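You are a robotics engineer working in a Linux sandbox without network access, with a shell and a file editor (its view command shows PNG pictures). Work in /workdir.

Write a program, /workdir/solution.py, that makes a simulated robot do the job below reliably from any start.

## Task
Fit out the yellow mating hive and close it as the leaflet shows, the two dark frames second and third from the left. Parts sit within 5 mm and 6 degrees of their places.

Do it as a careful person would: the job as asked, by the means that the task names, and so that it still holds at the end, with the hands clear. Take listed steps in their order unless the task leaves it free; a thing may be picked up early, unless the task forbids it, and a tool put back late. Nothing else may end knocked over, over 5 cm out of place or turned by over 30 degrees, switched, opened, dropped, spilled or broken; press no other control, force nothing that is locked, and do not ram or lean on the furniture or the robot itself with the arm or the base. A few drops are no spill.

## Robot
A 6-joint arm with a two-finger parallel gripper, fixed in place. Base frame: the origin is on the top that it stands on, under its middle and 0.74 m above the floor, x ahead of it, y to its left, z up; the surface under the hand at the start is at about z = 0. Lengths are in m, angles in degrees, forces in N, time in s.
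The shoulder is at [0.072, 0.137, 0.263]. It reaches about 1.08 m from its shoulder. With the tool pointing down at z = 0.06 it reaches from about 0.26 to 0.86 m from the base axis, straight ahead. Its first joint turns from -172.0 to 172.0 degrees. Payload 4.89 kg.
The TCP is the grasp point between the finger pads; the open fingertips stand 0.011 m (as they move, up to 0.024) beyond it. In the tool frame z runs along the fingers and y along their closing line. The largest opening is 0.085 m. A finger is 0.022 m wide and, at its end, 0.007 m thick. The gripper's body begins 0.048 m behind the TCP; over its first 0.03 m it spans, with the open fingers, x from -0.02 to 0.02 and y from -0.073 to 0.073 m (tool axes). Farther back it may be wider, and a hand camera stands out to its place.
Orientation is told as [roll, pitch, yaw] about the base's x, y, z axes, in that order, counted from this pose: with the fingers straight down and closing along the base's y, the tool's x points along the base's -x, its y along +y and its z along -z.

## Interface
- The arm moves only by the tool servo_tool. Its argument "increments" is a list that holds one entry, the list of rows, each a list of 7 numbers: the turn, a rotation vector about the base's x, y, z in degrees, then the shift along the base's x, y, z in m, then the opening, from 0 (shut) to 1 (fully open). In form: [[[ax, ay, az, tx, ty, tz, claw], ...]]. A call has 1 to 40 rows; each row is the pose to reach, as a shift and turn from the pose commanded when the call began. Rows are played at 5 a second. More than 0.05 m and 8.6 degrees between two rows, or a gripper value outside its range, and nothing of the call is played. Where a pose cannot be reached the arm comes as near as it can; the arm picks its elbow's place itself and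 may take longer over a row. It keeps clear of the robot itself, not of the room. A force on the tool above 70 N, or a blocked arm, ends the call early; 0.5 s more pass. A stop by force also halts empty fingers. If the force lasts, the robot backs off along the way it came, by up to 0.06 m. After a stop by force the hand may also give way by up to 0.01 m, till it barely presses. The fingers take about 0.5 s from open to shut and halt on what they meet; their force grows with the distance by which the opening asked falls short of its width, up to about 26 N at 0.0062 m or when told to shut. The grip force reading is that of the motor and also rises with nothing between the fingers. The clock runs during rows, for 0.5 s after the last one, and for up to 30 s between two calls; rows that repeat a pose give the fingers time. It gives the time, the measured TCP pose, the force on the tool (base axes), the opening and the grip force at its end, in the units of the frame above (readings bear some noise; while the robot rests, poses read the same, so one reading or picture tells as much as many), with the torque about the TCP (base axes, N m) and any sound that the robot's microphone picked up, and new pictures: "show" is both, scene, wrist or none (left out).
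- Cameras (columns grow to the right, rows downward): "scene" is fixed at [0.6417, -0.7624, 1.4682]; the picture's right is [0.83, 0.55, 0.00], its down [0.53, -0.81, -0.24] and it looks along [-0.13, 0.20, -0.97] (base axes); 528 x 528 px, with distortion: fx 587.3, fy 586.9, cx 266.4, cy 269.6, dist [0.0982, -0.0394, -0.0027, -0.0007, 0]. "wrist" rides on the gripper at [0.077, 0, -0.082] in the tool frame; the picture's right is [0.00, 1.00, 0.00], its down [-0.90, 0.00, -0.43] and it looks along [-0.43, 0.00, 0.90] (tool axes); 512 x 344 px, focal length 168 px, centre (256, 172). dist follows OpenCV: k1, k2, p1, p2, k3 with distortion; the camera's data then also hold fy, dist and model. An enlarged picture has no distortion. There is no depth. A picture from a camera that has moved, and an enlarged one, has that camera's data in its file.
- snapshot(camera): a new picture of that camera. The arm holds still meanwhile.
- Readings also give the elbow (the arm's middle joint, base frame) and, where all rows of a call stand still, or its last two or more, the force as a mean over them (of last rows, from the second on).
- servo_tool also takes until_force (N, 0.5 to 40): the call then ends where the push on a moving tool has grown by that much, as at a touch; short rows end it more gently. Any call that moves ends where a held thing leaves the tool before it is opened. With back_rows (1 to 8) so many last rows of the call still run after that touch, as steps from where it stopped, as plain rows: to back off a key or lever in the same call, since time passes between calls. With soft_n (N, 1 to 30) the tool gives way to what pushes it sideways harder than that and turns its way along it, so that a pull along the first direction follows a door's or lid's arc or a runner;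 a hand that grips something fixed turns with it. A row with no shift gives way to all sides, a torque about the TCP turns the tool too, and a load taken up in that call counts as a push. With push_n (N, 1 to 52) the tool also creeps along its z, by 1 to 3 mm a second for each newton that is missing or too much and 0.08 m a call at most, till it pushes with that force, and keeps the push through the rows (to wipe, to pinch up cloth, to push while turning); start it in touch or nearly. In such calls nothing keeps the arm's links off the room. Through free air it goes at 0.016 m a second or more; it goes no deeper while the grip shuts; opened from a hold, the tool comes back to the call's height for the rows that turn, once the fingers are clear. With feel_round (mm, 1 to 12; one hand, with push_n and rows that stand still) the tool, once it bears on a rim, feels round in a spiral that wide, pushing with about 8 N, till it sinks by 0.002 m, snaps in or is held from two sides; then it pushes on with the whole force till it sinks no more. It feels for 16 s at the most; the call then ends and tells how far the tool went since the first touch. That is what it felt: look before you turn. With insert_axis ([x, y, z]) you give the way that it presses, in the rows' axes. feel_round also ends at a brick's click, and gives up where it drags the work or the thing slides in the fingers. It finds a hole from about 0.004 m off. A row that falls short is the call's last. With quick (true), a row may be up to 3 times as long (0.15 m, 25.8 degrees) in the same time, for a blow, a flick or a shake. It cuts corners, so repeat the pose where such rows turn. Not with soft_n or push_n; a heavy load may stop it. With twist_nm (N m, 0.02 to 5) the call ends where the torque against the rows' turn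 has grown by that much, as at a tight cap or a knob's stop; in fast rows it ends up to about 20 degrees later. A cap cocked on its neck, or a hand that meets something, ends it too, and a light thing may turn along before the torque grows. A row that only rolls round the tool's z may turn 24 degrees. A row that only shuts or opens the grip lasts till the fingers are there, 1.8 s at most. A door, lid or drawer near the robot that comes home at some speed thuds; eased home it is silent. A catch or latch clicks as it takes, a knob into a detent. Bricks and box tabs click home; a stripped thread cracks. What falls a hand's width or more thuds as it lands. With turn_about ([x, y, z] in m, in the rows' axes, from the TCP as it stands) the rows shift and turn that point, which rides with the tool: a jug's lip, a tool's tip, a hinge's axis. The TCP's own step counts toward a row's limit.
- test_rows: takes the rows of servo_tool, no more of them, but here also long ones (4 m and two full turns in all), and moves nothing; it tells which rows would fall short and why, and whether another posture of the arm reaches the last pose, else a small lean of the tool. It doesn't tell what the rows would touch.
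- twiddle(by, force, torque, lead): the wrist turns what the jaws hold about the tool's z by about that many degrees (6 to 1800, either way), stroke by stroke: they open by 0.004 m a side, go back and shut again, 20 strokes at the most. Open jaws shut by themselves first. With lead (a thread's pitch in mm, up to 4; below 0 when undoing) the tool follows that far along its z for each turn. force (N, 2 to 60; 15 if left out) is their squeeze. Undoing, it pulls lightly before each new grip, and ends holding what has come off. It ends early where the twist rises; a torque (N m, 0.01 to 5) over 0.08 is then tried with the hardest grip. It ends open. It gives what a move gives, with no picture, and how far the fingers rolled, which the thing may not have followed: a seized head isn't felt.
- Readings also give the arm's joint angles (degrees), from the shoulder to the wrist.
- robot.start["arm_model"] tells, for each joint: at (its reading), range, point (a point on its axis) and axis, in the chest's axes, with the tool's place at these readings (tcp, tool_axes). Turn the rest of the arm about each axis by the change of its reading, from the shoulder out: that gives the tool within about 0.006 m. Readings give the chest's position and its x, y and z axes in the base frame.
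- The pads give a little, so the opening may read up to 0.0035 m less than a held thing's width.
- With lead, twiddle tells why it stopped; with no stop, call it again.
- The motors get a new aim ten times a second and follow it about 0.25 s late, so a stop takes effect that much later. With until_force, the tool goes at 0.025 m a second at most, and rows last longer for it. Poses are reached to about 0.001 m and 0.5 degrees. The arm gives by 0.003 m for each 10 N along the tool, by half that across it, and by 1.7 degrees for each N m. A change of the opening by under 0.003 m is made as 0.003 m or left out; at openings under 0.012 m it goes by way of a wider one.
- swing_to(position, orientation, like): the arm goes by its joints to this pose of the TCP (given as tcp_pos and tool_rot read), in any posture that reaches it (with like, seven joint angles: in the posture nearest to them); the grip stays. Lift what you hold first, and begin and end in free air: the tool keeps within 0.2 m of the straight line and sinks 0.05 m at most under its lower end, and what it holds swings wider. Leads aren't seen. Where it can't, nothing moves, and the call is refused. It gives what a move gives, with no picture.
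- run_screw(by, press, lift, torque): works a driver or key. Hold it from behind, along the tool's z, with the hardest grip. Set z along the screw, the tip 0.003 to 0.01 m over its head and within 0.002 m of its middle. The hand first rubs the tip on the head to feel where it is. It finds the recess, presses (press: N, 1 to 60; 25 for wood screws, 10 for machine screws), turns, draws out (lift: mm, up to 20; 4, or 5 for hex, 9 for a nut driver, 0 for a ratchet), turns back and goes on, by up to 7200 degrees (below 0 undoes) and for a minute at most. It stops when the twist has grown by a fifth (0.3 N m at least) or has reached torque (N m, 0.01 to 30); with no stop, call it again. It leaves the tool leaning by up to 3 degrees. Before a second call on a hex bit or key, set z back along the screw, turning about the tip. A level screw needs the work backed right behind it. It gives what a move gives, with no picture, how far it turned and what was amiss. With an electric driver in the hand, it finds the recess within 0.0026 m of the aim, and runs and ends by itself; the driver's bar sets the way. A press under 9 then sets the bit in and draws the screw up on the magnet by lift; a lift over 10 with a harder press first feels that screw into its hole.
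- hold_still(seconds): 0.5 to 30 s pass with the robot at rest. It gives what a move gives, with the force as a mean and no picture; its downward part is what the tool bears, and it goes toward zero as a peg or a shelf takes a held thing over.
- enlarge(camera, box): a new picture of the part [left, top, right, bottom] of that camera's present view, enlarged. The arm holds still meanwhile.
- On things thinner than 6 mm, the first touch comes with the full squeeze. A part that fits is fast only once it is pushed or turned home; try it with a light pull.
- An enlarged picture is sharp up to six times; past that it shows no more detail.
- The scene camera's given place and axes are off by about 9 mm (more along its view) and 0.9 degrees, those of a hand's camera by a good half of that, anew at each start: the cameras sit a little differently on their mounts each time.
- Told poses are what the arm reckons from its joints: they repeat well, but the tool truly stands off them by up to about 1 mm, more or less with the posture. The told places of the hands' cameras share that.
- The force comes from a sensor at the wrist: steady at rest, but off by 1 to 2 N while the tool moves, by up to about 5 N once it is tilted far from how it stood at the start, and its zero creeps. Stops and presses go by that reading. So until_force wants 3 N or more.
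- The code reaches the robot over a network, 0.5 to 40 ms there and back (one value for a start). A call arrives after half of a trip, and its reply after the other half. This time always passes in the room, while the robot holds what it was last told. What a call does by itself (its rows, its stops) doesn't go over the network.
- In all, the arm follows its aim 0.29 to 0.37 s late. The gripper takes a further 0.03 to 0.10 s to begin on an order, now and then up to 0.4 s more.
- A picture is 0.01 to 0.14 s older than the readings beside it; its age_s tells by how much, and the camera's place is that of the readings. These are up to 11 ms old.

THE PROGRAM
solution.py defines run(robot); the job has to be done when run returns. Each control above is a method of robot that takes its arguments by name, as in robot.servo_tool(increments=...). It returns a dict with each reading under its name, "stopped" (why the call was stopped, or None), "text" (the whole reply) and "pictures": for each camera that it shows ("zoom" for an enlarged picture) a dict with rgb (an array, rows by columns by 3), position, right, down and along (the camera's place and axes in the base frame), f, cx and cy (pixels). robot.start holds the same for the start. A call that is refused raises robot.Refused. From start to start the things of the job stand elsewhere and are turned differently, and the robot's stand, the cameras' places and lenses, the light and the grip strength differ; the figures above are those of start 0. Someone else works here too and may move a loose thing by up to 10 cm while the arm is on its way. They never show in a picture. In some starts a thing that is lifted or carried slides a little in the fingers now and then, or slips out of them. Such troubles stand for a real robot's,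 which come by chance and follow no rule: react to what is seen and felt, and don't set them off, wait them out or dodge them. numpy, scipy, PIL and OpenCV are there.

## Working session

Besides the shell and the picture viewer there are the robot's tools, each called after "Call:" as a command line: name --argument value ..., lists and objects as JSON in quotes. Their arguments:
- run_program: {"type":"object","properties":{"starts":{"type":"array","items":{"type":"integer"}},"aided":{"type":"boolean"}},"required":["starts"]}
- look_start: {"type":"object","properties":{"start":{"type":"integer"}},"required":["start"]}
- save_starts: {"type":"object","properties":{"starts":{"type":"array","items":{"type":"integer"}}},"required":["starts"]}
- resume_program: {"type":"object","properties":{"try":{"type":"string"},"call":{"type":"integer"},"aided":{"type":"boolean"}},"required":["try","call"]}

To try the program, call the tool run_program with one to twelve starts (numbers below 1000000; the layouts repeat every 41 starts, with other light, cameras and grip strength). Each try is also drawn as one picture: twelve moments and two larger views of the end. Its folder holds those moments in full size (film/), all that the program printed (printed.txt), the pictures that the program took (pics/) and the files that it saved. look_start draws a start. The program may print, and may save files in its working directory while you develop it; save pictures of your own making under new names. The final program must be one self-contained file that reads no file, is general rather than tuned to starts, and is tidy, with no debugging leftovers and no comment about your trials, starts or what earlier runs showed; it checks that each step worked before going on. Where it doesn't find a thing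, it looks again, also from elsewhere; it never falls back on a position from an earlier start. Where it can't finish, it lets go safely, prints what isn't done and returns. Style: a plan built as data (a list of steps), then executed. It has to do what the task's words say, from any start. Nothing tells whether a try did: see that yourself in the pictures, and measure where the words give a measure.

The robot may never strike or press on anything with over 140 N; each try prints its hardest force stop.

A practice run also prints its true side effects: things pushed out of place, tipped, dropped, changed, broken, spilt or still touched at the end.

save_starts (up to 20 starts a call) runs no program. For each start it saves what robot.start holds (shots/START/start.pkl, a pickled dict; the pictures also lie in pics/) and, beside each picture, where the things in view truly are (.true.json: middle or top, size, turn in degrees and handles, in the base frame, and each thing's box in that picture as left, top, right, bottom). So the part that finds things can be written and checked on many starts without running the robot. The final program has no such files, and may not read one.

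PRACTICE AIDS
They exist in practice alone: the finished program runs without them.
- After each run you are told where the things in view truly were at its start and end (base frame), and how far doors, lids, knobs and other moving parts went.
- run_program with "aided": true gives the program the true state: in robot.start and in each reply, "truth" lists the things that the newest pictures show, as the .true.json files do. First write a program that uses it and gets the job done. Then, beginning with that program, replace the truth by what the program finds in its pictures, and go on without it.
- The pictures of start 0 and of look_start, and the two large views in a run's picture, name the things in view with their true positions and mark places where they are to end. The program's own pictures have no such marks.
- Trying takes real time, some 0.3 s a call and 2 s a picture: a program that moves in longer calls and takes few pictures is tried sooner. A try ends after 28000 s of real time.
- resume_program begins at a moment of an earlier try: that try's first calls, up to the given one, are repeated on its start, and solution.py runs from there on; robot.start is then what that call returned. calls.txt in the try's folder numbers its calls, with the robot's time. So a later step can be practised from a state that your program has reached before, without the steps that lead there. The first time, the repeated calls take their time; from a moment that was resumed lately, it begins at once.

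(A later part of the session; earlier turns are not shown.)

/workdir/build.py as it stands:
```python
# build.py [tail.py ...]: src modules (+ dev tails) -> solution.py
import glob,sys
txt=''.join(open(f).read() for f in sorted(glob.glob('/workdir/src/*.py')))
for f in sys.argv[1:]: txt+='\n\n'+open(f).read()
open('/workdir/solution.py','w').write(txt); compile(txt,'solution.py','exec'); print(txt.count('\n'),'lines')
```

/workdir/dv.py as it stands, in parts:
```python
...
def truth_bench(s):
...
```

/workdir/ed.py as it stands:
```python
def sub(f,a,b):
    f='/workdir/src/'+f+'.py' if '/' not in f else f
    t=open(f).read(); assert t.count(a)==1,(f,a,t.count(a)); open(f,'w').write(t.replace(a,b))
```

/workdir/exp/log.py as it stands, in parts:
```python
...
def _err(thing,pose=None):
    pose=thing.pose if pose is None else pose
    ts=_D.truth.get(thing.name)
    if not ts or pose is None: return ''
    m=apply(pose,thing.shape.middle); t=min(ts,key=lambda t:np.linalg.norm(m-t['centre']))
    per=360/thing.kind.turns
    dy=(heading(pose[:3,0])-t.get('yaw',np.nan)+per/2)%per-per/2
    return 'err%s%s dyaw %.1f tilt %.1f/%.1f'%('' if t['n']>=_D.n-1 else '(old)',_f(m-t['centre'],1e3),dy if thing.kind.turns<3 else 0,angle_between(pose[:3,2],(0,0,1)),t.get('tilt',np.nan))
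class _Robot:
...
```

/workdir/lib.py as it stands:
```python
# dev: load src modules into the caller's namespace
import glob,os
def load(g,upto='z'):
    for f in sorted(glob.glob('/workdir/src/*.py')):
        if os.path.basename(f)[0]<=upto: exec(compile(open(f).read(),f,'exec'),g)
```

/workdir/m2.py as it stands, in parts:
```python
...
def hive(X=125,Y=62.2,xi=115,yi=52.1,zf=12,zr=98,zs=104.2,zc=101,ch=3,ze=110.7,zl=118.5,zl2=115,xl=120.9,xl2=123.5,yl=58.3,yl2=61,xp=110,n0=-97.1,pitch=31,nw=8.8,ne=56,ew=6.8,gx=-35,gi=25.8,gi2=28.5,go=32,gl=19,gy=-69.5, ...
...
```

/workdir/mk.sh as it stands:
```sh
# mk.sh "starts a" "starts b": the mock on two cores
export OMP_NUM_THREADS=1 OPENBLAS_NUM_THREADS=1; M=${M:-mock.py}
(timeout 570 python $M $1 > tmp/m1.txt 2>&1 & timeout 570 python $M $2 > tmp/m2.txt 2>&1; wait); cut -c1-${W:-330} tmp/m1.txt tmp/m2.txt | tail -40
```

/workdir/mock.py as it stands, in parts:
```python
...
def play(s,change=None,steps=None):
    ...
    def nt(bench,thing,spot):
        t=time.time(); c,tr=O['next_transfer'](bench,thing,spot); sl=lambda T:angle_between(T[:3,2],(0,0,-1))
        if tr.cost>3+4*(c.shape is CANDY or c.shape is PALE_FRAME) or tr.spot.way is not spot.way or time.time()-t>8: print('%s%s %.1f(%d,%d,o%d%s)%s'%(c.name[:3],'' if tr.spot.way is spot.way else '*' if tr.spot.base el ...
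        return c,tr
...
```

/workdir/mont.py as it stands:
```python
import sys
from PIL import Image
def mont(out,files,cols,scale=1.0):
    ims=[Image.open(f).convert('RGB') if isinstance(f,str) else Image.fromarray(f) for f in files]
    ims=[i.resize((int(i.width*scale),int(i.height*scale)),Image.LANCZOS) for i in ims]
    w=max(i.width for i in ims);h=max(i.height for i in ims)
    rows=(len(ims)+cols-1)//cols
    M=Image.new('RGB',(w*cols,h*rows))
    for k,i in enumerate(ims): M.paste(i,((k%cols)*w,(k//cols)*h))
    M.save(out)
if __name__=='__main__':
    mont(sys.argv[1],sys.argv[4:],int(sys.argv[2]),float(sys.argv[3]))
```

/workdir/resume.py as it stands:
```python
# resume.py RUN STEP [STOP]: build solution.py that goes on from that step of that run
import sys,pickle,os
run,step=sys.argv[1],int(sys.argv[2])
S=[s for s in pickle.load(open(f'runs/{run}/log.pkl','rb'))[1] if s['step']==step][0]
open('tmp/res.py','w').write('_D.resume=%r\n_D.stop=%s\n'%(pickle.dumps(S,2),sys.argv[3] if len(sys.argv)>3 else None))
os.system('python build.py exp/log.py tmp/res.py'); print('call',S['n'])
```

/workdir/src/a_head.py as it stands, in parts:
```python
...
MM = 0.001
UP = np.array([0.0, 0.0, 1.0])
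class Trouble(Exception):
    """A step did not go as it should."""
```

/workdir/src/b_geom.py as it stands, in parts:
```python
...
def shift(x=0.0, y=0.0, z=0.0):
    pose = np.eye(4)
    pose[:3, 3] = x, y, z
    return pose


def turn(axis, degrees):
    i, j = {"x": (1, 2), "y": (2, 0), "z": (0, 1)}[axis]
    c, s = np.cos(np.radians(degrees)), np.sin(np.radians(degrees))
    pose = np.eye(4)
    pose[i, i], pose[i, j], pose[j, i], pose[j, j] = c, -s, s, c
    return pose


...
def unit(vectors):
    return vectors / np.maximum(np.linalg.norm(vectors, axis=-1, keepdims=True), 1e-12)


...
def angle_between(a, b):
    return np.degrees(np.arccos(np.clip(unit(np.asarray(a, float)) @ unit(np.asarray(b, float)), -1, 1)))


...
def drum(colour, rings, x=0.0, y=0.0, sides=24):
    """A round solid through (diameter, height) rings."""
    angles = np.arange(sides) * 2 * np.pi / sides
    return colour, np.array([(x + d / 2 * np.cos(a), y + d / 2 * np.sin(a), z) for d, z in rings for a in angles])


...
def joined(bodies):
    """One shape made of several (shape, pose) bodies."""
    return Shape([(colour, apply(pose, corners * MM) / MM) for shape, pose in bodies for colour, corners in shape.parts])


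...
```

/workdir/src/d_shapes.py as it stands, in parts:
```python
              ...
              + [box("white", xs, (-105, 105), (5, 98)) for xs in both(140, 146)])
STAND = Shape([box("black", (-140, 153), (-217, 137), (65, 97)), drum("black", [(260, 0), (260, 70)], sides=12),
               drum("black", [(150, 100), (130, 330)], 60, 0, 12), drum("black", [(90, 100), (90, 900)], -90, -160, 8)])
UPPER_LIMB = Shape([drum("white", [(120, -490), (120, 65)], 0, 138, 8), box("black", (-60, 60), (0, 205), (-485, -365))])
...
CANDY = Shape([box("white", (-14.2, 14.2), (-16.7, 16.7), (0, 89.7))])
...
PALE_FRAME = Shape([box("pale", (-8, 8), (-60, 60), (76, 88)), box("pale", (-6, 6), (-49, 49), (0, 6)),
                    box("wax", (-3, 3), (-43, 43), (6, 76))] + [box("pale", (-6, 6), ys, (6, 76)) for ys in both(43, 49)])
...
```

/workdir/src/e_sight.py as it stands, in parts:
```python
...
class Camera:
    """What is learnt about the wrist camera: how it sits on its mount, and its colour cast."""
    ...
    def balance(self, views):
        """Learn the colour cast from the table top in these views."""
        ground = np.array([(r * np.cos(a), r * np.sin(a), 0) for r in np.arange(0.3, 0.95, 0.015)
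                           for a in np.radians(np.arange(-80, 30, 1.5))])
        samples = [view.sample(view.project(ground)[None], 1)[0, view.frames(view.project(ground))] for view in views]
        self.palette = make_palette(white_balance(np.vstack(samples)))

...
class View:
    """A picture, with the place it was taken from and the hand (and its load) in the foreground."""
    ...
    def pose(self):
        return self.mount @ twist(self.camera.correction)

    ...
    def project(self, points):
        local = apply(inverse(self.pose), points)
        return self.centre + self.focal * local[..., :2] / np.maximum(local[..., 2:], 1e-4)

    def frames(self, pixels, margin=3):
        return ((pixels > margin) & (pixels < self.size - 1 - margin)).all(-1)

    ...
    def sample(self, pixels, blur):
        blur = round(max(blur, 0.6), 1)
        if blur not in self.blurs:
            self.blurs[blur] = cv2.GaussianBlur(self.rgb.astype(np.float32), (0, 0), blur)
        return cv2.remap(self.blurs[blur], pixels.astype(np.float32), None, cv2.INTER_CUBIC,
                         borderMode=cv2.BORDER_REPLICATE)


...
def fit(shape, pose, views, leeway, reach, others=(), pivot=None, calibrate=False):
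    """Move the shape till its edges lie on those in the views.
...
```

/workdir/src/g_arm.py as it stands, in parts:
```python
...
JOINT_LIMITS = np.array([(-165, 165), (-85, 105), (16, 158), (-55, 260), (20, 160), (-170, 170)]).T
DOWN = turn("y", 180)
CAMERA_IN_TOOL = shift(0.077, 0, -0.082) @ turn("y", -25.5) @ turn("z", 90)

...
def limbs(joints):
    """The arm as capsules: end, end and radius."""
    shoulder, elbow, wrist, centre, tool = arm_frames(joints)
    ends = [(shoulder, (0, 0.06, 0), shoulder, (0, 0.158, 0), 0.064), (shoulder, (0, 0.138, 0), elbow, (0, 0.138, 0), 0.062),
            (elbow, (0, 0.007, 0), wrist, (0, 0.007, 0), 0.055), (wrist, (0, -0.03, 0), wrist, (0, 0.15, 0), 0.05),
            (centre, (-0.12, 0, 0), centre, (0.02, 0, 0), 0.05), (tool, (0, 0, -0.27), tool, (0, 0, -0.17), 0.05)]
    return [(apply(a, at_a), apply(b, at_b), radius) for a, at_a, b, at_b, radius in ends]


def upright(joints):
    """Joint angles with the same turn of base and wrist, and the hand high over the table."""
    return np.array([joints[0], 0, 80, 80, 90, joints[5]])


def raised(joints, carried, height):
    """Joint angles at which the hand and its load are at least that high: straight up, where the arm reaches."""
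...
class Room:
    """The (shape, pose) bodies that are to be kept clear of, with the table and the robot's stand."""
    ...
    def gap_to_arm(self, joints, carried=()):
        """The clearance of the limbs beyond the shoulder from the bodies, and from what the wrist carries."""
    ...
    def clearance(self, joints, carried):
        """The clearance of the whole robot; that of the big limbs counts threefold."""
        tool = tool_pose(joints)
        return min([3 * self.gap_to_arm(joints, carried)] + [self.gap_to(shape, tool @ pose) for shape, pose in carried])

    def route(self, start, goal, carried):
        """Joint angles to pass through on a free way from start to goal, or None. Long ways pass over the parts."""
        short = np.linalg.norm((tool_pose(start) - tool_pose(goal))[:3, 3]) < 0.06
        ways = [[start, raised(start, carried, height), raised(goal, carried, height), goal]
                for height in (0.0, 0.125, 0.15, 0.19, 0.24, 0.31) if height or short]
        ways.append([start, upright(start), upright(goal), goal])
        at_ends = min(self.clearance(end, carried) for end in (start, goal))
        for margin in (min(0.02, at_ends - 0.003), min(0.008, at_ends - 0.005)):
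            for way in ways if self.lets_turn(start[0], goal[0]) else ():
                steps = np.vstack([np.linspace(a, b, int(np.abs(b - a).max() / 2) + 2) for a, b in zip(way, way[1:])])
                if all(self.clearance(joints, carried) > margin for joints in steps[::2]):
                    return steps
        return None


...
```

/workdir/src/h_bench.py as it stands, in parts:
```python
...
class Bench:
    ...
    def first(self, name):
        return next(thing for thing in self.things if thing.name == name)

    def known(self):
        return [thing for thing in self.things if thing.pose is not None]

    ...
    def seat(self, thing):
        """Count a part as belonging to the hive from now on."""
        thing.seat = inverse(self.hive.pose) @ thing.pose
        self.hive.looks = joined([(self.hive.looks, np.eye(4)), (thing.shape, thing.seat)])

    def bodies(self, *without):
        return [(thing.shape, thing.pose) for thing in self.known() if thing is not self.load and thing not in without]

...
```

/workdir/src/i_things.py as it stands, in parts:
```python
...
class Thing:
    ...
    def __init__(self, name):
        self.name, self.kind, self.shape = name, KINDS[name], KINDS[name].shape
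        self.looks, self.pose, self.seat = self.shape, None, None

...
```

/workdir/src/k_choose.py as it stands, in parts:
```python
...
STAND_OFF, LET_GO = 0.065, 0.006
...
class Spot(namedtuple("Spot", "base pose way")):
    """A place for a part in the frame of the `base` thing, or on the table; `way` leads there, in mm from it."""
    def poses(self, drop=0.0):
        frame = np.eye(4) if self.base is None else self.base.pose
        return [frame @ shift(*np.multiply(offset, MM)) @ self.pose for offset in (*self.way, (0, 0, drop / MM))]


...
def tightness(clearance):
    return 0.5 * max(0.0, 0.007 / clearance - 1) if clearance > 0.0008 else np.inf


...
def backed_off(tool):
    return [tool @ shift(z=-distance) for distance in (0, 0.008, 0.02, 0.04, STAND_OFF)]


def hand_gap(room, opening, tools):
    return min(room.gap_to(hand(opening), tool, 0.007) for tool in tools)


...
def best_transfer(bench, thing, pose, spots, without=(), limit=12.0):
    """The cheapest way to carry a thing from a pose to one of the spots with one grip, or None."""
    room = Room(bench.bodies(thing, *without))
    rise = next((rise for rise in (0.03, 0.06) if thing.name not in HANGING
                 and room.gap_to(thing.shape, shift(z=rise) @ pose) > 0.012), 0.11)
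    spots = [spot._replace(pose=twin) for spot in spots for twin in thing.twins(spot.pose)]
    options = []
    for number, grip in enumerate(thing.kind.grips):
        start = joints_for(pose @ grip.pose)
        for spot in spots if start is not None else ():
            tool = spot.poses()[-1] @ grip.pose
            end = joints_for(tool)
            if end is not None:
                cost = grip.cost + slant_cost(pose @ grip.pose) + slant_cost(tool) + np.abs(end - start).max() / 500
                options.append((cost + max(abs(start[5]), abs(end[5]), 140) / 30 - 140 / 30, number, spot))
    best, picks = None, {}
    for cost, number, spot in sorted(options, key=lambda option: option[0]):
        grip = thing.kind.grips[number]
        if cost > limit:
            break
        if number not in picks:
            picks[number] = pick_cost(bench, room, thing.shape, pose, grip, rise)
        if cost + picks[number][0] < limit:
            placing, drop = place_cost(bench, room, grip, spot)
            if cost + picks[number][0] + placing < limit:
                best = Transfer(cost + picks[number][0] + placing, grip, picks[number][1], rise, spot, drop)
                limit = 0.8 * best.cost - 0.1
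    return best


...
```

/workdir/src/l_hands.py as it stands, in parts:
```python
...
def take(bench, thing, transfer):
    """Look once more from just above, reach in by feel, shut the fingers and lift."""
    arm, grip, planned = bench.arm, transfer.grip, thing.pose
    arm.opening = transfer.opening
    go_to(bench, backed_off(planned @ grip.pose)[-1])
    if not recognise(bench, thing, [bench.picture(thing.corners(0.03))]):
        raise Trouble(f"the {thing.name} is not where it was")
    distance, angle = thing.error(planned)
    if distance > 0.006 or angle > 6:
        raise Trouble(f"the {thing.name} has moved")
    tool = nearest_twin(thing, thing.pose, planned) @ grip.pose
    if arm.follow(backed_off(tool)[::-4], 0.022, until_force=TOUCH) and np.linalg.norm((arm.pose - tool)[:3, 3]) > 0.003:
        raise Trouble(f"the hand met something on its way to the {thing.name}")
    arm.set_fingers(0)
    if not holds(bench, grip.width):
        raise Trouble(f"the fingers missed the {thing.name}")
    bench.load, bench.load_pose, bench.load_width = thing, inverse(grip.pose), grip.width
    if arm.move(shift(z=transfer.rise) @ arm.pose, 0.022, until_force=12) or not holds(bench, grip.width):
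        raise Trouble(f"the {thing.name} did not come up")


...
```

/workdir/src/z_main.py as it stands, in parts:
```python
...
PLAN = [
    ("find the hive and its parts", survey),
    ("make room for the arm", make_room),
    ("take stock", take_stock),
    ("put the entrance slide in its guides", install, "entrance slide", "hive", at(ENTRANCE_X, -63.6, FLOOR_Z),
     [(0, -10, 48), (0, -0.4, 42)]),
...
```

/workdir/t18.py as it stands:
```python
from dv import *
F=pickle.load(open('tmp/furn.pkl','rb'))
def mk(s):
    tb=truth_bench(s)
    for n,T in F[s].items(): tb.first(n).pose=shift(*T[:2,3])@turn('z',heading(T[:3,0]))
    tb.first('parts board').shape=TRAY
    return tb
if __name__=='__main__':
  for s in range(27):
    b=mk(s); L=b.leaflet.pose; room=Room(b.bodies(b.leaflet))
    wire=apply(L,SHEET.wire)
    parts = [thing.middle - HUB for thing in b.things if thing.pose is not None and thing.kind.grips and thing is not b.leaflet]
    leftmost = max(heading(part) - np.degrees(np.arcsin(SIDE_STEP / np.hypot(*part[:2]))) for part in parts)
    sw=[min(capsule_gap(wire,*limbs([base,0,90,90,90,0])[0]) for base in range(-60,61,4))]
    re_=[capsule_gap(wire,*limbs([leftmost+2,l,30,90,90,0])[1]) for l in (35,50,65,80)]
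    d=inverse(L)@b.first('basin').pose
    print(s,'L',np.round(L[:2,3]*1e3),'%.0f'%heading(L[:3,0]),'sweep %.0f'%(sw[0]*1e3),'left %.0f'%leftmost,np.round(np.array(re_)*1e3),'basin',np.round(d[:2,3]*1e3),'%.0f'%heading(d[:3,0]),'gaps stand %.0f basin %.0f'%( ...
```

View /workdir/tmp/a.png

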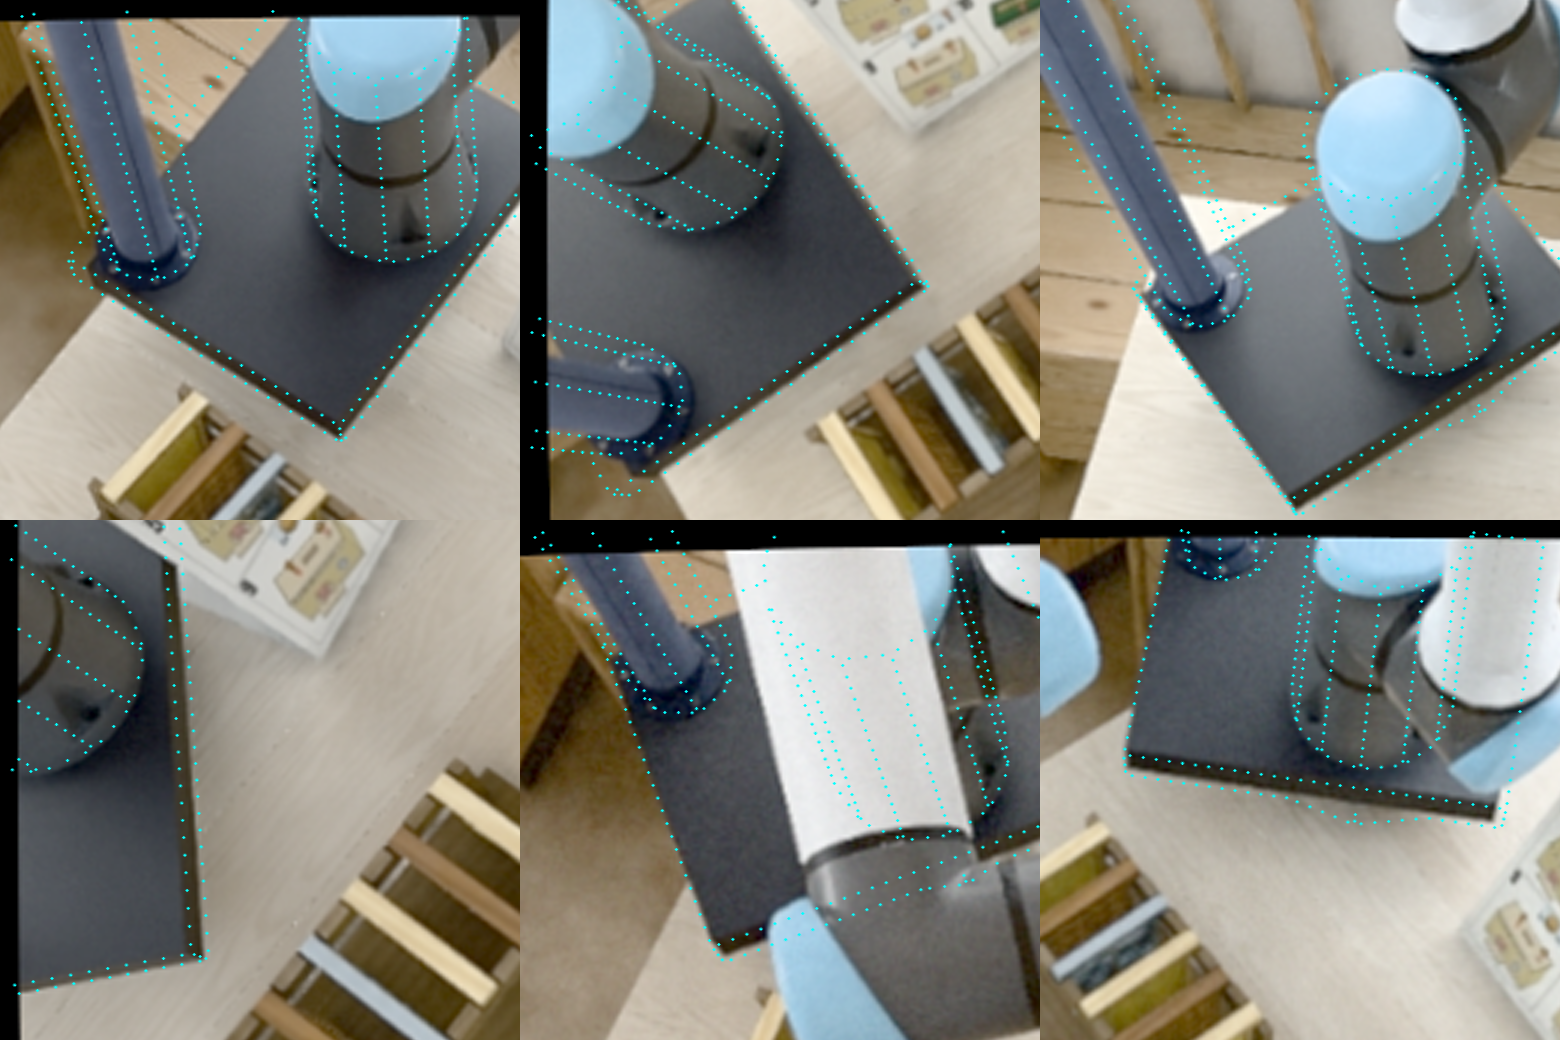

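```bash
cd /workdir && cat > t21.py <<'E'
from dv import *
V=[]
for s in range(27):
    st=pickle.load(open(f'shots/{s}/start.pkl','rb')); p=dict(st['pictures']['scene'])
    K=np.array([[p['f'],0,p['cx']],[0,p.get('fy',p['f']),p['cy']],[0,0,1]]); 
    if p.get('dist') is not None: p['rgb']=cv2.undistort(p['rgb'],K,np.array(p['dist'],float),None,np.array([[p['f'],0,p['cx']],[0,p['f'],p['cy']],[0,0,1]]))
    cam=Camera(p); v=View(p,cam,[(STAND,np.eye(4))]); cam.balance([v]); tb=truth_bench(s)
    if not v.frames(v.project(np.array([-.095,-.17,.25])),12): continue
    cam.certainty=np.diag(np.array([9*MM]*3+[0.016]*3)**-2.)
    for reach in (0.025,0.008):
        sh=joined([(t.shape,t.pose) for t in tb.known() if t.name in('hive','roof','crown board','feeder','candy block')]); fit(sh,np.eye(4),[v],[.05]*6,reach,calibrate=True)
    eye=v.pose[:3,3]; c=np.array([-.095,-.17,0]); n=unit(np.cross(UP,c-eye)); out=[]
    for z in (0.17,0.25,0.35,0.45,0.6,0.75):
        o=np.arange(-.06,.0601,.001); P=c+[0,0,z]+o[:,None]*n; px=v.project(P)
        if not v.frames(px,8)[20:-20].all(): continue
        rgb=v.sample(px[None],0.6)[0]; bl=(rgb[:,2]-rgb[:,0])/(rgb.sum(1)+30); m=o[bl>0.02]
        if len(m)>10: out.append((int(z*1e3),round(m.mean()*1e3),round(np.ptp(m)*1e3)))
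    print(s,np.round(n[:2],2),out)
E
python t21.py; python - <<'E'
import pickle
st=pickle.load(open('/workdir/shots/0/start.pkl','rb'))
print(st['text'][:1500] if 'text' in st else st.keys())
E
```

```text
0 [-0.62 -0.78] [(170, -21, 78), (250, -5, 47), (350, -5, 48)]
1 [ 0.18 -0.98] [(170, 2, 46), (250, 1, 46)]
2 [-0.02 -1.  ] [(170, 1, 48)]
4 [-0.16 -0.99] [(170, -1, 47), (250, -2, 48)]
9 [-0.13 -0.99] [(170, 0, 47), (250, 0, 47), (350, -1, 51), (450, 0, 51)]
11 [-0.08 -1.  ] [(170, -1, 48), (250, 0, 49)]
20 [ 0. -1.] [(170, 0, 45), (250, 0, 47), (350, 0, 48)]
22 [ 0.35 -0.94] [(170, -3, 84), (250, 1, 46), (350, 1, 45)]
23 [ 0.17 -0.99] [(170, 1, 46), (250, 2, 45), (350, 2, 46)]
time: 0.0
tcp_pos: [0.6193, 0.0844, 0.3527]
tool_rot: [0.0, 0.0, 0.0]
ft_force: [0.0, 0.0, 0.0]
torque: [0.0, 0.0, 0.0]
grip_width: 0.0853
grasp_force: 0.0
joint angles: [-5.1, 9.1, 0.0, 93.8, 102.9, 90.0, -5.1]
elbow: [0.1282, 0.0011, 0.6829]
chest position: [0.0001, 0.0, 0.2631]
chest axes: [[1.0, 0.0, 0.0], [0.0, 1.0, 0.0], [0.0, 0.0, 1.0]]
```

```bash
cd /workdir && python - <<'E'
from ed import sub
sub('d_shapes','''drum("black", [(90, 100), (90, 900)], -90, -160, 8)])''','''drum("black", [(52, 100), (52, 1000)], -88, -170, 12)])''')
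sub('d_shapes','(65, 97)','(65, 100)')
sub('g_arm','''(elbow, (0, 0.007, 0), wrist, (0, 0.007, 0), 0.055), (wrist, (0, -0.03, 0), wrist, (0, 0.15, 0), 0.05),''','''(elbow, (0, 0.007, 0), wrist, (0, 0.007, 0), 0.044), (wrist, (0, -0.02, 0), wrist, (0, 0.15, 0), 0.045),''')
sub('./mock.py',"if tr.cost>3+4*(c.shape is CANDY or c.shape is PALE_FRAME) or","if tr.drop or tr.cost>3 or")
E
W=600 bash mk.sh "0 5" "8 24"
```

```text
0: L(0,0,-12) ent* 6.2(5,59,o12,d9) can 4.7(0,0,o12,d15) can 5.3(11,11,o12,d15) exc 2.3(11,11,o7,d4) dar 1.9(11,11,o7,d2) Trying again: no free way was found for the arm.|dar 1.9(11,11,o7,d2) Trying again: no free way was found for the arm.|dar 1.9(11,11,o7,d2) Trying again: no free way was found for the arm.|dar 1.9(11,11,o7,d2) Trying again: no free way was found for the arm.|dar 1.9(11,11,o7,d2) Trying again: no free way was found for the arm.|dar 1.9(11,11,o7,d2) Trying again: no free way was found for the arm.|dar 1.9(11,11,o7,d2) Trying again: no free way was found for the arm.|dar 1.9(1
5: ent* 1.6(18,9,o7) can 4.6(0,0,o12,d15) can 4.6(0,0,o12,d15) exc 2.6(0,0,o7,d2) dar 2.6(0,0,o7,d6) pal 4.3(11,11,o12,d15) pal 2.5(0,0,o12,d6) [high 203]cor 0.9(0,0,o12,d2) que 0.9(0,0,o12,d2) [high 210]OK robot 674s calls 216 pics 111 cpu 32s
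8: L(0,0,-24) ent* 2.3(1,29,o12) can 4.6(0,0,o12,d15) can 4.6(0,0,o12,d15) exc 2.3(11,11,o7,d4) dar 2.5(11,11,o7,d9) Trying again: no free way was found for the arm.|dar 2.5(11,11,o7,d9) Trying again: no free way was found for the arm.|dar 2.5(11,11,o7,d9) Trying again: no free way was found for the arm.|dar 2.5(11,11,o7,d9) Trying again: no free way was found for the arm.|dar 2.5(11,11,o7,d9) Trying again: no free way was found for the arm.|dar 2.5(11,11,o7,d9) Trying again: no free way was found for the arm.|dar 2.5(11,11,o7,d9) Trying again: no free way was found for the arm.|dar 2.5(11,11,
24: ent 1.2(12,9,o12,d2) can 4.6(0,0,o12,d15) can 4.7(0,0,o12,d15) exc 2.6(0,0,o7,d2) dar 2.5(0,0,o7,d6) pal 4.4(11,11,o12,d15) pal 2.5(0,0,o12,d6) [high 214]cor 0.9(0,0,o12,d2) [high 210]OK robot 612s calls 190 pics 105 cpu 25s
```

```bash
cd /workdir && cat > t22.py <<'E'
from t18 import *
b=mk(24); H=b.hive.pose
st={s[0]:s for s in PLAN}
def put(i):
    _,_,n,base,pose,way=PLAN[i]; th=[t for t in b.things if t.name==n and t.seat is None][0]; return th,Spot(b.first(base),pose,way)
for i in range(4,13):
    th,spot=put(i); room=Room(b.bodies(th))
    print(PLAN[i][0])
    if i>=5:
      for g in th.kind.grips:
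        lean=angle_between(g.pose[:3,2],(0,0,-1))
        if lean>13 or g.pose[2,0]>0.01 or g.pose[0,1]<0: continue
        row=[]
        for drop in (0,.002,.004,.006,.009,.012,.015):
            tools=[p@g.pose for p in spot.poses(drop)]; way=[*tools,*(shift(z=h)@tools[-1] for h in (0.01,0.025))]
            row.append('%.1f/%.1f'%(1e3*hand_gap(room,g.width,way),1e3*hand_gap(room,g.width+LET_GO,backed_off(tools[-1]))))
        print('   lean %d cost %.1f'%(lean,g.cost),*row)
    th.pose=spot.poses()[-1]; b.seat(th)
E
python t22.py
```

```text
stand the feeder at the right end
put a candy block in the feeder's front half
   lean 0 cost 0.0 -5.4/-6.6 -5.1/-5.8 -4.8/-5.0 -4.5/-4.5 -4.1/-4.5 -3.5/-2.4 -0.8/-0.6
   lean 11 cost 0.0 -5.5/-6.8 -5.2/-6.0 -4.9/-5.2 -4.6/-4.5 -4.2/-4.5 -3.8/-4.4 -2.0/-1.4
   lean 0 cost 0.3 -4.5/-4.5 -4.2/-4.5 -4.0/-4.4 -3.5/-2.4 -0.8/-0.6 2.0/-0.2 2.9/-0.1
   lean 11 cost 0.3 -4.6/-4.5 -4.4/-4.5 -4.1/-4.5 -3.8/-4.5 -2.1/-1.6 0.2/-0.2 2.8/-0.1
   lean 0 cost 0.6 -4.0/-4.4 -3.5/-2.4 -1.7/-1.0 0.1/-0.2 2.8/-0.1 2.9/-0.1 3.0/0.6
   lean 11 cost 0.6 -4.0/-4.5 -3.7/-4.5 -2.8/-2.7 -1.5/-0.9 1.2/-0.2 2.9/-0.1 2.9/-0.0
   lean 0 cost 0.9 -2.7/-1.4 -0.8/-0.6 1.1/-0.2 2.8/-0.1 2.9/-0.1 3.0/0.6 3.1/3.6
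   lean 11 cost 0.9 -3.7/-3.7 -2.4/-1.7 -0.6/-0.4 1.3/-0.2 2.9/-0.1 2.9/-0.0 3.0/1.5
put a candy block in the feeder's back half
   lean 0 cost 0.0 -5.4/-6.6 -5.1/-5.8 -4.8/-5.0 -4.5/-4.5 -4.1/-4.5 -3.5/-2.4 -0.8/-0.6
   lean 11 cost 0.0 -5.5/-6.6 -5.3/-6.0 -4.9/-5.5 -4.6/-4.7 -4.1/-4.5 -3.6/-4.4 -2.3/-1.4
   lean 0 cost 0.3 -4.5/-4.5 -4.2/-4.5 -4.0/-4.4 -3.5/-2.4 -0.8/-0.6 2.0/-0.2 2.9/-0.1
   lean 11 cost 0.3 -4.7/-4.6 -4.4/-4.5 -4.1/-4.5 -3.9/-4.5 -2.1/-1.6 0.6/-0.2 2.4/-0.1
   lean 0 cost 0.6 -4.0/-4.4 -3.5/-2.4 -1.7/-1.0 0.1/-0.2 2.8/-0.1 2.9/-0.1 3.0/0.6
   lean 11 cost 0.6 -4.1/-4.5 -3.8/-4.5 -3.0/-2.7 -1.2/-0.9 1.0/-0.2 2.9/-0.1 2.9/-0.0
   lean 0 cost 0.9 -2.7/-1.4 -0.8/-0.6 1.1/-0.2 2.8/-0.1 2.9/-0.1 3.0/0.6 3.1/3.6
   lean 11 cost 0.9 -3.6/-3.7 -2.3/-1.7 -0.3/-0.7 0.7/-0.2 2.9/-0.1 2.9/-0.0 3.0/1.5
hang the excluder beside the feeder
   lean 0 cost 1.0 0.6/-0.3 2.4/1.2 4.3/1.3 4.3/1.3 4.4/1.4 4.4/3.1 6.0/6.1
   lean 11 cost 0.0 -0.5/-1.4 1.4/0.5 3.2/1.2 4.3/1.3 4.4/1.4 4.4/1.8 4.4/4.1
   lean 0 cost 1.3 3.4/1.2 4.3/1.3 4.3/1.3 4.4/1.4 4.4/3.1 6.0/6.1 7.0/7.0
   lean 11 cost 0.3 2.4/1.2 4.2/1.3 4.3/1.3 4.4/1.4 4.4/1.9 4.4/4.1 6.9/7.0
   lean 0 cost 1.6 4.3/1.3 4.3/1.3 4.4/1.4 4.4/2.1 5.0/5.1 7.0/7.0 7.0/7.0
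   lean 11 cost 0.6 4.2/1.3 4.3/1.3 4.4/1.4 4.4/1.4 4.4/3.9 5.8/6.0 7.0/7.0
hang a dark frame second from the left
   lean 0 cost 1.0 7.0/7.0 7.0/7.0 7.0/7.0 7.0/7.0 7.0/7.0 7.0/7.0 7.0/7.0
   lean 11 cost 0.0 7.0/7.0 7.0/7.0 7.0/7.0 7.0/7.0 7.0/7.0 7.0/7.0 7.0/7.0
   lean 0 cost 1.3 7.0/7.0 7.0/7.0 7.0/7.0 7.0/7.0 7.0/7.0 7.0/7.0 7.0/7.0
   lean 11 cost 0.3 7.0/7.0 7.0/7.0 7.0/7.0 7.0/7.0 7.0/7.0 7.0/7.0 7.0/7.0
   lean 0 cost 1.6 7.0/7.0 7.0/7.0 7.0/7.0 7.0/7.0 7.0/7.0 7.0/7.0 7.0/7.0
   lean 11 cost 0.6 7.0/7.0 7.0/7.0 7.0/7.0 7.0/7.0 7.0/7.0 7.0/7.0 7.0/7.0
hang a dark frame third from the left
   lean 0 cost 1.0 1.9/-0.7 2.6/1.0 3.0/2.9 5.0/4.8 7.0/4.9 7.0/5.1 7.0/5.1
   lean 11 cost 0.0 1.1/-1.2 1.9/-0.8 2.6/0.9 2.7/2.7 5.5/4.9 7.0/4.9 7.0/5.1
   lean 0 cost 1.3 2.6/2.0 4.0/3.8 6.0/4.9 7.0/4.9 7.0/5.1 7.0/5.1 7.0/7.0
   lean 11 cost 0.3 2.3/-0.1 2.6/1.8 3.7/3.7 5.3/4.9 7.0/4.9 7.0/5.1 7.0/5.1
   lean 0 cost 1.6 4.0/3.8 6.0/4.9 7.0/4.9 7.0/4.9 7.0/5.1 7.0/6.2 7.0/7.0
   lean 11 cost 0.6 2.6/1.9 3.6/3.7 5.4/4.6 7.0/4.9 7.0/5.1 7.0/5.1 7.0/7.0
hang a pale frame first from the left
   lean 0 cost 1.0 -2.4/-1.5 -0.5/-0.6 1.4/-0.3 2.7/-0.2 2.8/-0.2 2.9/0.6 3.4/3.6
   lean 11 cost 0.0 -3.6/-3.6 -2.0/-1.6 -0.2/-0.5 1.7/-0.3 2.8/-0.2 2.9/-0.1 2.9/1.6
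   lean 0 cost 1.3 0.4/-0.3 2.3/-0.3 2.8/-0.2 2.8/-0.2 2.9/0.6 3.4/3.6 6.4/6.1
   lean 11 cost 0.3 -1.0/-1.0 0.8/-0.3 1.9/-0.3 2.8/-0.2 2.9/-0.1 2.9/1.5 4.2/4.2
   lean 0 cost 1.6 2.3/-0.3 2.8/-0.2 2.8/-0.2 2.9/-0.1 2.9/2.6 5.4/5.6 7.0/6.1
   lean 11 cost 0.6 0.9/-0.3 1.7/-0.3 2.8/-0.2 2.8/-0.2 2.9/0.5 3.2/3.5 5.5/5.7
hang a pale frame fourth from the left
   lean 0 cost 1.0 1.9/-0.7 2.6/1.0 3.0/2.9 5.0/4.8 7.0/4.9 7.0/5.1 7.0/5.1
   lean 11 cost 0.0 1.1/-1.2 1.9/-0.8 2.6/0.9 2.7/2.7 5.5/4.9 7.0/4.9 7.0/5.1
   lean 0 cost 1.3 2.6/2.0 4.0/3.8 6.0/4.9 7.0/4.9 7.0/5.1 7.0/5.1 7.0/7.0
   lean 11 cost 0.3 2.3/-0.1 2.6/1.8 3.7/3.7 5.3/4.9 7.0/4.9 7.0/5.1 7.0/5.1
   lean 0 cost 1.6 4.0/3.8 6.0/4.9 7.0/4.9 7.0/4.9 7.0/5.1 7.0/6.2 7.0/7.0
   lean 11 cost 0.6 2.6/1.9 3.6/3.7 5.4/4.6 7.0/4.9 7.0/5.1 7.0/5.1 7.0/7.0
hang a pale frame fifth from the left
   lean 0 cost 1.0 1.9/-0.8 2.5/1.0 3.0/2.9 5.0/4.7 7.0/4.8 7.0/5.0 7.0/5.0
   lean 11 cost 0.0 1.0/-1.2 1.8/-0.8 2.5/0.8 2.7/2.7 5.5/4.8 7.0/4.8 7.0/5.0
   lean 0 cost 1.3 2.5/1.9 4.0/3.8 6.0/4.8 7.0/4.8 7.0/5.0 7.0/5.0 7.0/7.0
   lean 11 cost 0.3 2.2/-0.1 2.5/1.8 3.7/3.6 5.3/4.8 7.0/4.8 7.0/5.0 7.0/5.1
   lean 0 cost 1.6 4.0/3.8 6.0/4.8 7.0/4.8 7.0/4.9 7.0/5.0 7.0/6.2 7.0/7.0
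   lean 11 cost 0.6 2.5/1.8 3.6/3.7 5.3/4.5 7.0/4.8 7.0/5.0 7.0/5.0 7.0/7.0
```

```bash
cd /workdir && grep -h -E ' transfer| sits_well' runs/013_start24/log.txt runs/014_start24/log.txt runs/015_start0/log.txt | sed 's/  */ /g' | cut -c1-170
```

```text
 46 124 123 transfer entrance slide to hive final cost 1.2 lean 13,9 width 15.0 open 39.0 rise 110 drop 2 grip [0.0 -21.3 61.5] 0s
 59 160 154 sits_well entrance slide True q [0.73] off [1.6] 0.0 err[-0.4 1.5 -0.5] dyaw 0.3 tilt 0.1/2.0
 63 166 159 transfer feeder to hive final cost 0.1 lean 0,0 width 10.0 open 34.0 rise 30 drop 0 grip [-0.0 0.0 98.8] 0s
 77 203 191 sits_well feeder True q [0.65] off [0.8] 0.1 err[-0.4 0.9 -0.5] dyaw 0.4 tilt 0.2/0.0
 81 215 210 transfer candy block to hive final cost 4.7 lean 0,0 width 28.4 open 52.4 rise 30 drop 15 grip [-0.0 0.0 106.8] 3s
 95 255 246 sits_well candy block True q [0.56] off [1.6] 1.4 err[-0.6 0.2 -1.4] dyaw -0.3 tilt 0.2/0.0
 99 262 254 transfer candy block to hive final cost 4.7 lean 0,0 width 28.4 open 52.4 rise 30 drop 15 grip [-0.0 0.0 106.8] 2s
 117 305 296 sits_well candy block True q [0.50] off [0.6] 4.9 err[0.2 1.1 -1.9] dyaw 0.1 tilt 1.2/0.0
 122 315 304 transfer excluder to hive final cost 1.6 lean 0,0 width 12.0 open 26.0 rise 110 drop 2 grip [-0.0 0.0 107.8] 0s
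 136 352 342 sits_well excluder True q [0.76] off [0.3] 0.1 err[-0.3 0.4 -0.7] dyaw 0.3 tilt 0.3/0.0
 166 409 395 transfer dark frame to hive final cost 0.1 lean 2,0 width 16.0 open 30.0 rise 110 drop 0 grip [-0.0 0.0 101.7] 0s
 180 450 437 sits_well dark frame True q [0.47] off [0.4] 0.1 err[-0.0 0.8 -0.3] dyaw 0.4 tilt 0.2/0.0
 184 456 443 transfer dark frame to hive final cost 1.1 lean 0,0 width 16.0 open 30.0 rise 110 drop 0 grip [-0.0 0.0 106.7] 0s
 198 497 491 sits_well dark frame True q [0.52] off [0.9] 0.3 err[0.5 0.5 -0.5] dyaw -0.3 tilt 0.2/0.0
 202 506 501 transfer pale frame to hive final cost 3.6 lean 0,0 width 16.0 open 40.0 rise 110 drop 15 grip [-0.0 0.0 101.7] 1s
 215 545 541 sits_well pale frame True q [0.68] off [0.2] 0.1 err[0.4 1.2 -0.3] dyaw 0.3 tilt 0.2/0.0
 219 552 548 transfer pale frame to hive final cost 1.1 lean 0,0 width 16.0 open 40.0 rise 110 drop 0 grip [-0.0 0.0 106.7] 0s
 233 592 588 sits_well pale frame True q [0.63] off [1.2] 0.0 err[-0.4 0.4 -0.6] dyaw 0.4 tilt 0.2/0.0
 237 599 594 transfer pale frame to hive final cost 1.1 lean 0,0 width 16.0 open 40.0 rise 110 drop 0 grip [-0.0 0.0 106.7] 0s
 251 641 639 sits_well pale frame True q [0.69] off [1.1] 0.1 err[0.0 0.4 -0.7] dyaw 0.5 tilt 0.2/0.0
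 255 648 644 transfer crown board to hive final cost 0.1 lean 0,0 width 16.0 open 40.0 rise 60 drop 0 grip [2.0 0.0 35.7] 0s
 255 648 515 transfer crown board to hive final cost 0.1 lean 0,0 width 16.0 open 40.0 rise 60 drop 0 grip [2.0 0.0 35.7] 0s
 269 688 565 sits_well crown board True q [0.59] off [0.2] 0.1 err[-0.1 1.9 -1.0] dyaw 0.3 tilt 0.1/0.0
 273 696 575 transfer cork to crown board final cost 1.0 lean 1,0 width 32.0 open 56.0 rise 30 drop 2 grip [-0.0 0.0 33.7] 2s
 292 740 618 sits_well cork False q [0.00] off [1.5] 0.1 err[146.5 -102.4 -0.5] dyaw 0.0 tilt 0.3/0.0
 61 163 164 transfer entrance slide to hive REST cost 6.2 lean 6,60 width 50.0 open 74.0 rise 30 drop 9 grip [-0.0 9.9 47.1] 0s
 81 218 222 transfer entrance slide to hive final cost 1.2 lean 6,10 width 15.0 open 29.0 rise 60 drop 0 grip [0.0 -21.8 64.4] 0s
 95 258 272 sits_well entrance slide True q [0.74] off [1.8] 0.1 err[1.6 -0.3 -0.1] dyaw 0.1 tilt 0.3/3.0
 99 265 278 transfer feeder to hive final cost 0.0 lean 0,0 width 10.0 open 34.0 rise 30 drop 0 grip [-0.0 0.0 98.8] 0s
 113 298 318 sits_well feeder True q [0.68] off [0.9] 0.4 err[0.9 -0.1 -0.9] dyaw 0.6 tilt 0.2/0.0
 117 305 328 transfer candy block to hive final cost 4.7 lean 0,0 width 28.4 open 52.4 rise 30 drop 15 grip [-0.0 0.0 106.8] 2s
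 131 344 372 sits_well candy block True q [0.60] off [1.5] 3.7 err[1.0 1.6 -0.9] dyaw -0.7 tilt 0.2/0.0
 135 352 380 transfer candy block to hive final cost 5.3 lean 12,11 width 28.4 open 52.4 rise 30 drop 15 grip [0.0 -3.5 106.4] 1s
 150 385 413 transfer candy block to hive final cost 5.3 lean 12,11 width 28.4 open 52.4 rise 30 drop 15 grip [0.0 -3.5 106.4] 1s
 164 423 457 sits_well candy block True q [0.68] off [2.5] 1.8 err[1.5 1.1 -0.8] dyaw -0.6 tilt 0.2/0.0
 168 431 464 transfer excluder to hive final cost 1.9 lean 12,12 width 12.0 open 26.0 rise 30 drop 4 grip [0.0 -2.9 107.5] 0s
```

```bash
cd /workdir && python - <<'E'
from ed import sub
sub('k_choose','STAND_OFF, LET_GO = 0.065, 0.006','STAND_OFF, LET_GO = 0.065, 0.0045')
sub('k_choose','backed_off(tools[-1])) + 0.001)','backed_off(tools[-1])) + 0.002)')
sub('k_choose','if options and min(options)[0] < 200 * drop:','if options and min(options)[0] < 150 * drop:')
sub('k_choose','tightness(clearance) + 200 * drop','tightness(clearance) + 150 * drop')
sub('i_things','cost + 0.3 * rank)','cost + 0.6 * rank)')
E
cat > t23.py <<'E'
from mock import *
old=Room.route
def route(self,start,goal,carried):
    r=old(self,start,goal,carried)
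    if r is None and sys._getframe(2).f_code.co_name=='go_to':
        print('\nROUTE',np.round(start),np.round(goal),'ends',[round(1e3*self.clearance(e,carried)) for e in (start,goal)],len(carried))
        for h in (0.125,0.19,0.31):
            way=[start, raised(start, carried, h), raised(goal, carried, h), goal]; print(np.round(way[1]),np.round(way[2]))
            for a,b in zip(way,way[1:]): print('   ',[(round(1e3*self.gap_to_arm(j,carried)),round(1e3*self.clearance(j,carried))) for j in np.linspace(a,b,8)])
        raise SystemExit
    return r
Room.route=route
for s in map(int,sys.argv[1:]): play(s)
E
W=600 M=t23.py bash mk.sh "0" "8"
```

```text
0: L(0,0,-12) ent* 5.6(5,59,o12,d12) can 3.8(0,0,o12,d12) can 4.3(11,11,o12,d15) exc 1.6(11,11,o7,d4) dar 3.0(11,11,o7,d4) pal 2.5(11,11,o12,d9) pal 1.9(11,11,o12,d4) pal 3.6(21,21,o12,d9) cor 1.5(11,11,o7,d4) que 0.8(0,0,o12,d2) [high 210]OK robot 688s calls 217 pics 112 cpu 27s
8: L(0,0,-24) ent* 1.9(1,29,o12) can 3.7(0,0,o12,d12) can 3.7(0,0,o12,d12) exc 1.6(11,11,o7,d4) dar 2.0(11,11,o7,d4) 
ROUTE [-104.   -7.  124.  106.   95.  -90.] [-117.  -24.  154.  141.   85.  -26.] ends [30, 30] 1
[-104.   -7.  124.  106.   95.  -90.] [-117.  -24.  154.  141.   85.  -26.]
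    [(30, 30), (30, 30), (30, 30), (30, 30), (30, 30), (30, 30), (30, 30), (30, 30)]
    [(30, 30), (30, 30), (12, 30), (-6, -17), (-13, -38), (-8, -24), (5, 15), (26, 30)]
    [(26, 30), (26, 30), (26, 30), (26, 30), (26, 30), (26, 30), (26, 30), (26, 30)]
[-104.   -7.  124.  106.   95.  -90.] [-117.  -29.  150.  131.   85.  -26.]
    [(30, 30), (30, 30), (30, 30), (30, 30), (30, 30), (30, 30), (30, 30), (30, 30)]
    [(30, 30), (30, 30), (10, 30), (-7, -20), (-13, -38), (-6, -19), (7, 20), (26, 30)]
    [(26, 30), (25, 30), (25, 30), (25, 30), (25, 30), (25, 30), (25, 30), (26, 30)]
[-104.  -12.  114.   92.   95.  -90.] [-117.  -38.  134.  107.   85.  -26.]
    [(30, 30), (30, 30), (30, 30), (30, 30), (30, 30), (30, 30), (30, 30), (30, 30)]
    [(30, 30), (30, 30), (10, 29), (-7, -21), (-12, -37), (-5, -16), (7, 22), (26, 30)]
    [(26, 30), (19, 30), (15, 30), (13, 30), (13, 30), (16, 30), (20, 30), (26, 30)]
```

```bash
cd /workdir && python - <<'E'
from ed import sub
sub('g_arm','''        ways.append([start, upright(start), upright(goal), goal])
''','''        ways.append([start, upright(start), upright(goal), goal])
        if min(start[0], goal[0]) < POST_TURN:
            ways += [[*way[:2], *([max(end[0], POST_TURN), *end[1:]] for end in way[1:3]), *way[2:]] for way in ways]
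''')
sub('g_arm','''steps = np.vstack([np.linspace(a, b, int(np.abs(b - a).max() / 2) + 2) for a, b in zip(way, way[1:])])''',
'''legs = zip(np.array(way), np.array(way[1:]))
                steps = np.vstack([np.linspace(a, b, int(np.abs(b - a).max() / 2) + 2) for a, b in legs])''')
sub('g_arm','DOWN = turn("y", 180)\n','POST_TURN = -95  # beyond this turn of the base, the arm comes near the post on its stand\nDOWN = turn("y", 180)\n')
sub('i_things','self.looks, self.pose, self.seat = self.shape, None, None','self.looks, self.pose, self.seat, self.failed_grips = self.shape, None, None, []')
sub('k_choose','''                options.append((cost + max(abs(start[5])''','''                cost += sum(angle_between(pose[:3, :3] @ grip.pose[:3, 2], way) < 6 for way in thing.failed_grips)
                options.append((cost + max(abs(start[5])''')
sub('l_hands','''    arm.opening = transfer.opening
''','''    arm.opening = transfer.opening
    thing.failed_grips.append((planned @ grip.pose)[:3, 2])
''')
sub('l_hands','''        raise Trouble(f"the {thing.name} has moved")
''','''        thing.failed_grips.pop()
        raise Trouble(f"the {thing.name} has moved")
''')
E
W=600 M=t23.py bash mk.sh "0 1" "8 2"
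```

```text
0: L(0,0,-12) ent* 5.6(5,59,o12,d12) can 3.8(0,0,o12,d12) can 4.3(11,11,o12,d15) exc 1.6(11,11,o7,d4) dar 3.0(11,11,o7,d4) pal 2.5(11,11,o12,d9) pal 1.9(11,11,o12,d4) pal 3.6(21,21,o12,d9) cor 1.5(11,11,o7,d4) que 0.8(0,0,o12,d2) [high 210]OK robot 694s calls 219 pics 113 cpu 24s
1: L(40,10,-20) can# 0.0(0,0,o12)34s ent* 2.6(28,30,o7) can 3.8(0,0,o12,d12) can 4.2(11,11,o12,d15) exc 1.6(11,11,o7,d4) dar 2.0(11,11,o7,d4) pal 2.5(11,11,o12,d9) pal 1.9(11,11,o12,d4) pal 1.9(11,11,o12,d9) [high 233]cor 0.7(0,0,o12,d2) que 0.8(0,0,o7,d2) [high 210]L(-34,-23,20) OK robot 764s calls 241 pics 124 cpu 63s
8: L(0,0,-24) ent* 1.9(1,29,o12) can 3.7(0,0,o12,d12) can 3.7(0,0,o12,d12) exc 1.6(11,11,o7,d4) dar 2.0(11,11,o7,d4) pal 2.5(11,11,o12,d9) pal 1.9(11,11,o12,d4) pal 2.0(11,11,o12,d9) cor 2.3(21,21,o7,d6) [high 210]L(0,0,24) OK robot 732s calls 234 pics 117 cpu 26s
2: L(30,10,-12) ent 4.2(2,0,o4,d15) can 3.7(0,0,o12,d12) can 3.8(0,0,o12,d12) exc 1.6(11,11,o7,d4) dar 2.0(11,11,o7,d4) pal 2.5(11,11,o12,d9) pal 1.9(11,11,o12,d4) pal 2.0(11,11,o12,d9) cor 0.7(0,0,o12,d2) que 0.8(0,0,o12,d2) [high 210]L(-27,-16,12) OK robot 689s calls 225 pics 111 cpu 26s
```

```bash
cd /workdir && sed -i 's/failed_grips/tried_grips/g' src/*.py && python resume.py 014_start24 14; tail -3 runs/014_start24/calls.txt; grep -n STEP runs/014_start24/log.txt
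```

```text
1796 lines
call 269
592 1477.0 s servo_tool
593 1477.1 s enlarge
594 1489.1 s servo_tool
1: 251     0   509 STEP 13 lay the crown board on, its big hole over the feeder
31: 269   688   566 STEP 14 put the cork in the big hole
444: 593  1477  1312 STEP 17 put the leaflet back
445: 593  1477  1312 STEP 18 take the hand clear
```

Call:
resume_program --try "014_start24" --call 269 --aided true

```text
start 24: the program ran to its end; ended at 822 s after 54 calls; force stops 0; side effects: none; picture: runs/017_start24/film.png
truly, at the start (base frame, m): mating hive body middle [0.612, 0.039, 0.059], turned 145.0 degrees; pale wax frame middle [0.261, -0.217, 0.06], turned 47.0 degrees; dark comb frame middle [0.383, -0.085, 0.06], turned 47.0 degrees; dark comb frame middle [0.292, -0.184, 0.06], turned 47.0 degrees; pale wax frame middle [0.353, -0.118, 0.06], turned 47.0 degrees; pale wax frame middle [0.413, -0.052, 0.06], turned 47.0 degrees; bee candy block middle [0.829, 0.321, 0.053], turned -39.0 degrees; bee candy block middle [0.706, 0.313, 0.053], turned -159.0 degrees; entrance slide middle [0.855, 0.281, 0.032], turned 39.0 degrees; hive feeder middle [0.689, 0.24, 0.056], turned 39.0 degrees; queen excluder middle [0.322, -0.151, 0.057], turned 47.0 degrees; crown board middle [0.917, 0.184, 0.019], turned -156.0 degrees; queen cage middle [0.78, 0.399, 0.037], turned -156.0 degrees; feed hole cork middle [0.832, 0.404, 0.019], turned -47.0 degrees; hive roof middle [0.444, -0.266, 0.039], turned 46.0 degrees
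truly, at the end (base frame, m): mating hive body middle [0.611, 0.039, 0.059], turned 145.0 degrees; entrance slide middle [0.674, 0.068, 0.039], turned 145.0 degrees; crown board middle [0.601, 0.024, 0.124], turned 145.0 degrees; feed hole cork middle [0.528, 0.075, 0.124], turned -137.0 degrees; hive roof middle [0.601, 0.024, 0.131], turned 146.0 degrees
ALL DONE
calls 323 pics 18 robot s 822 real s 186
```

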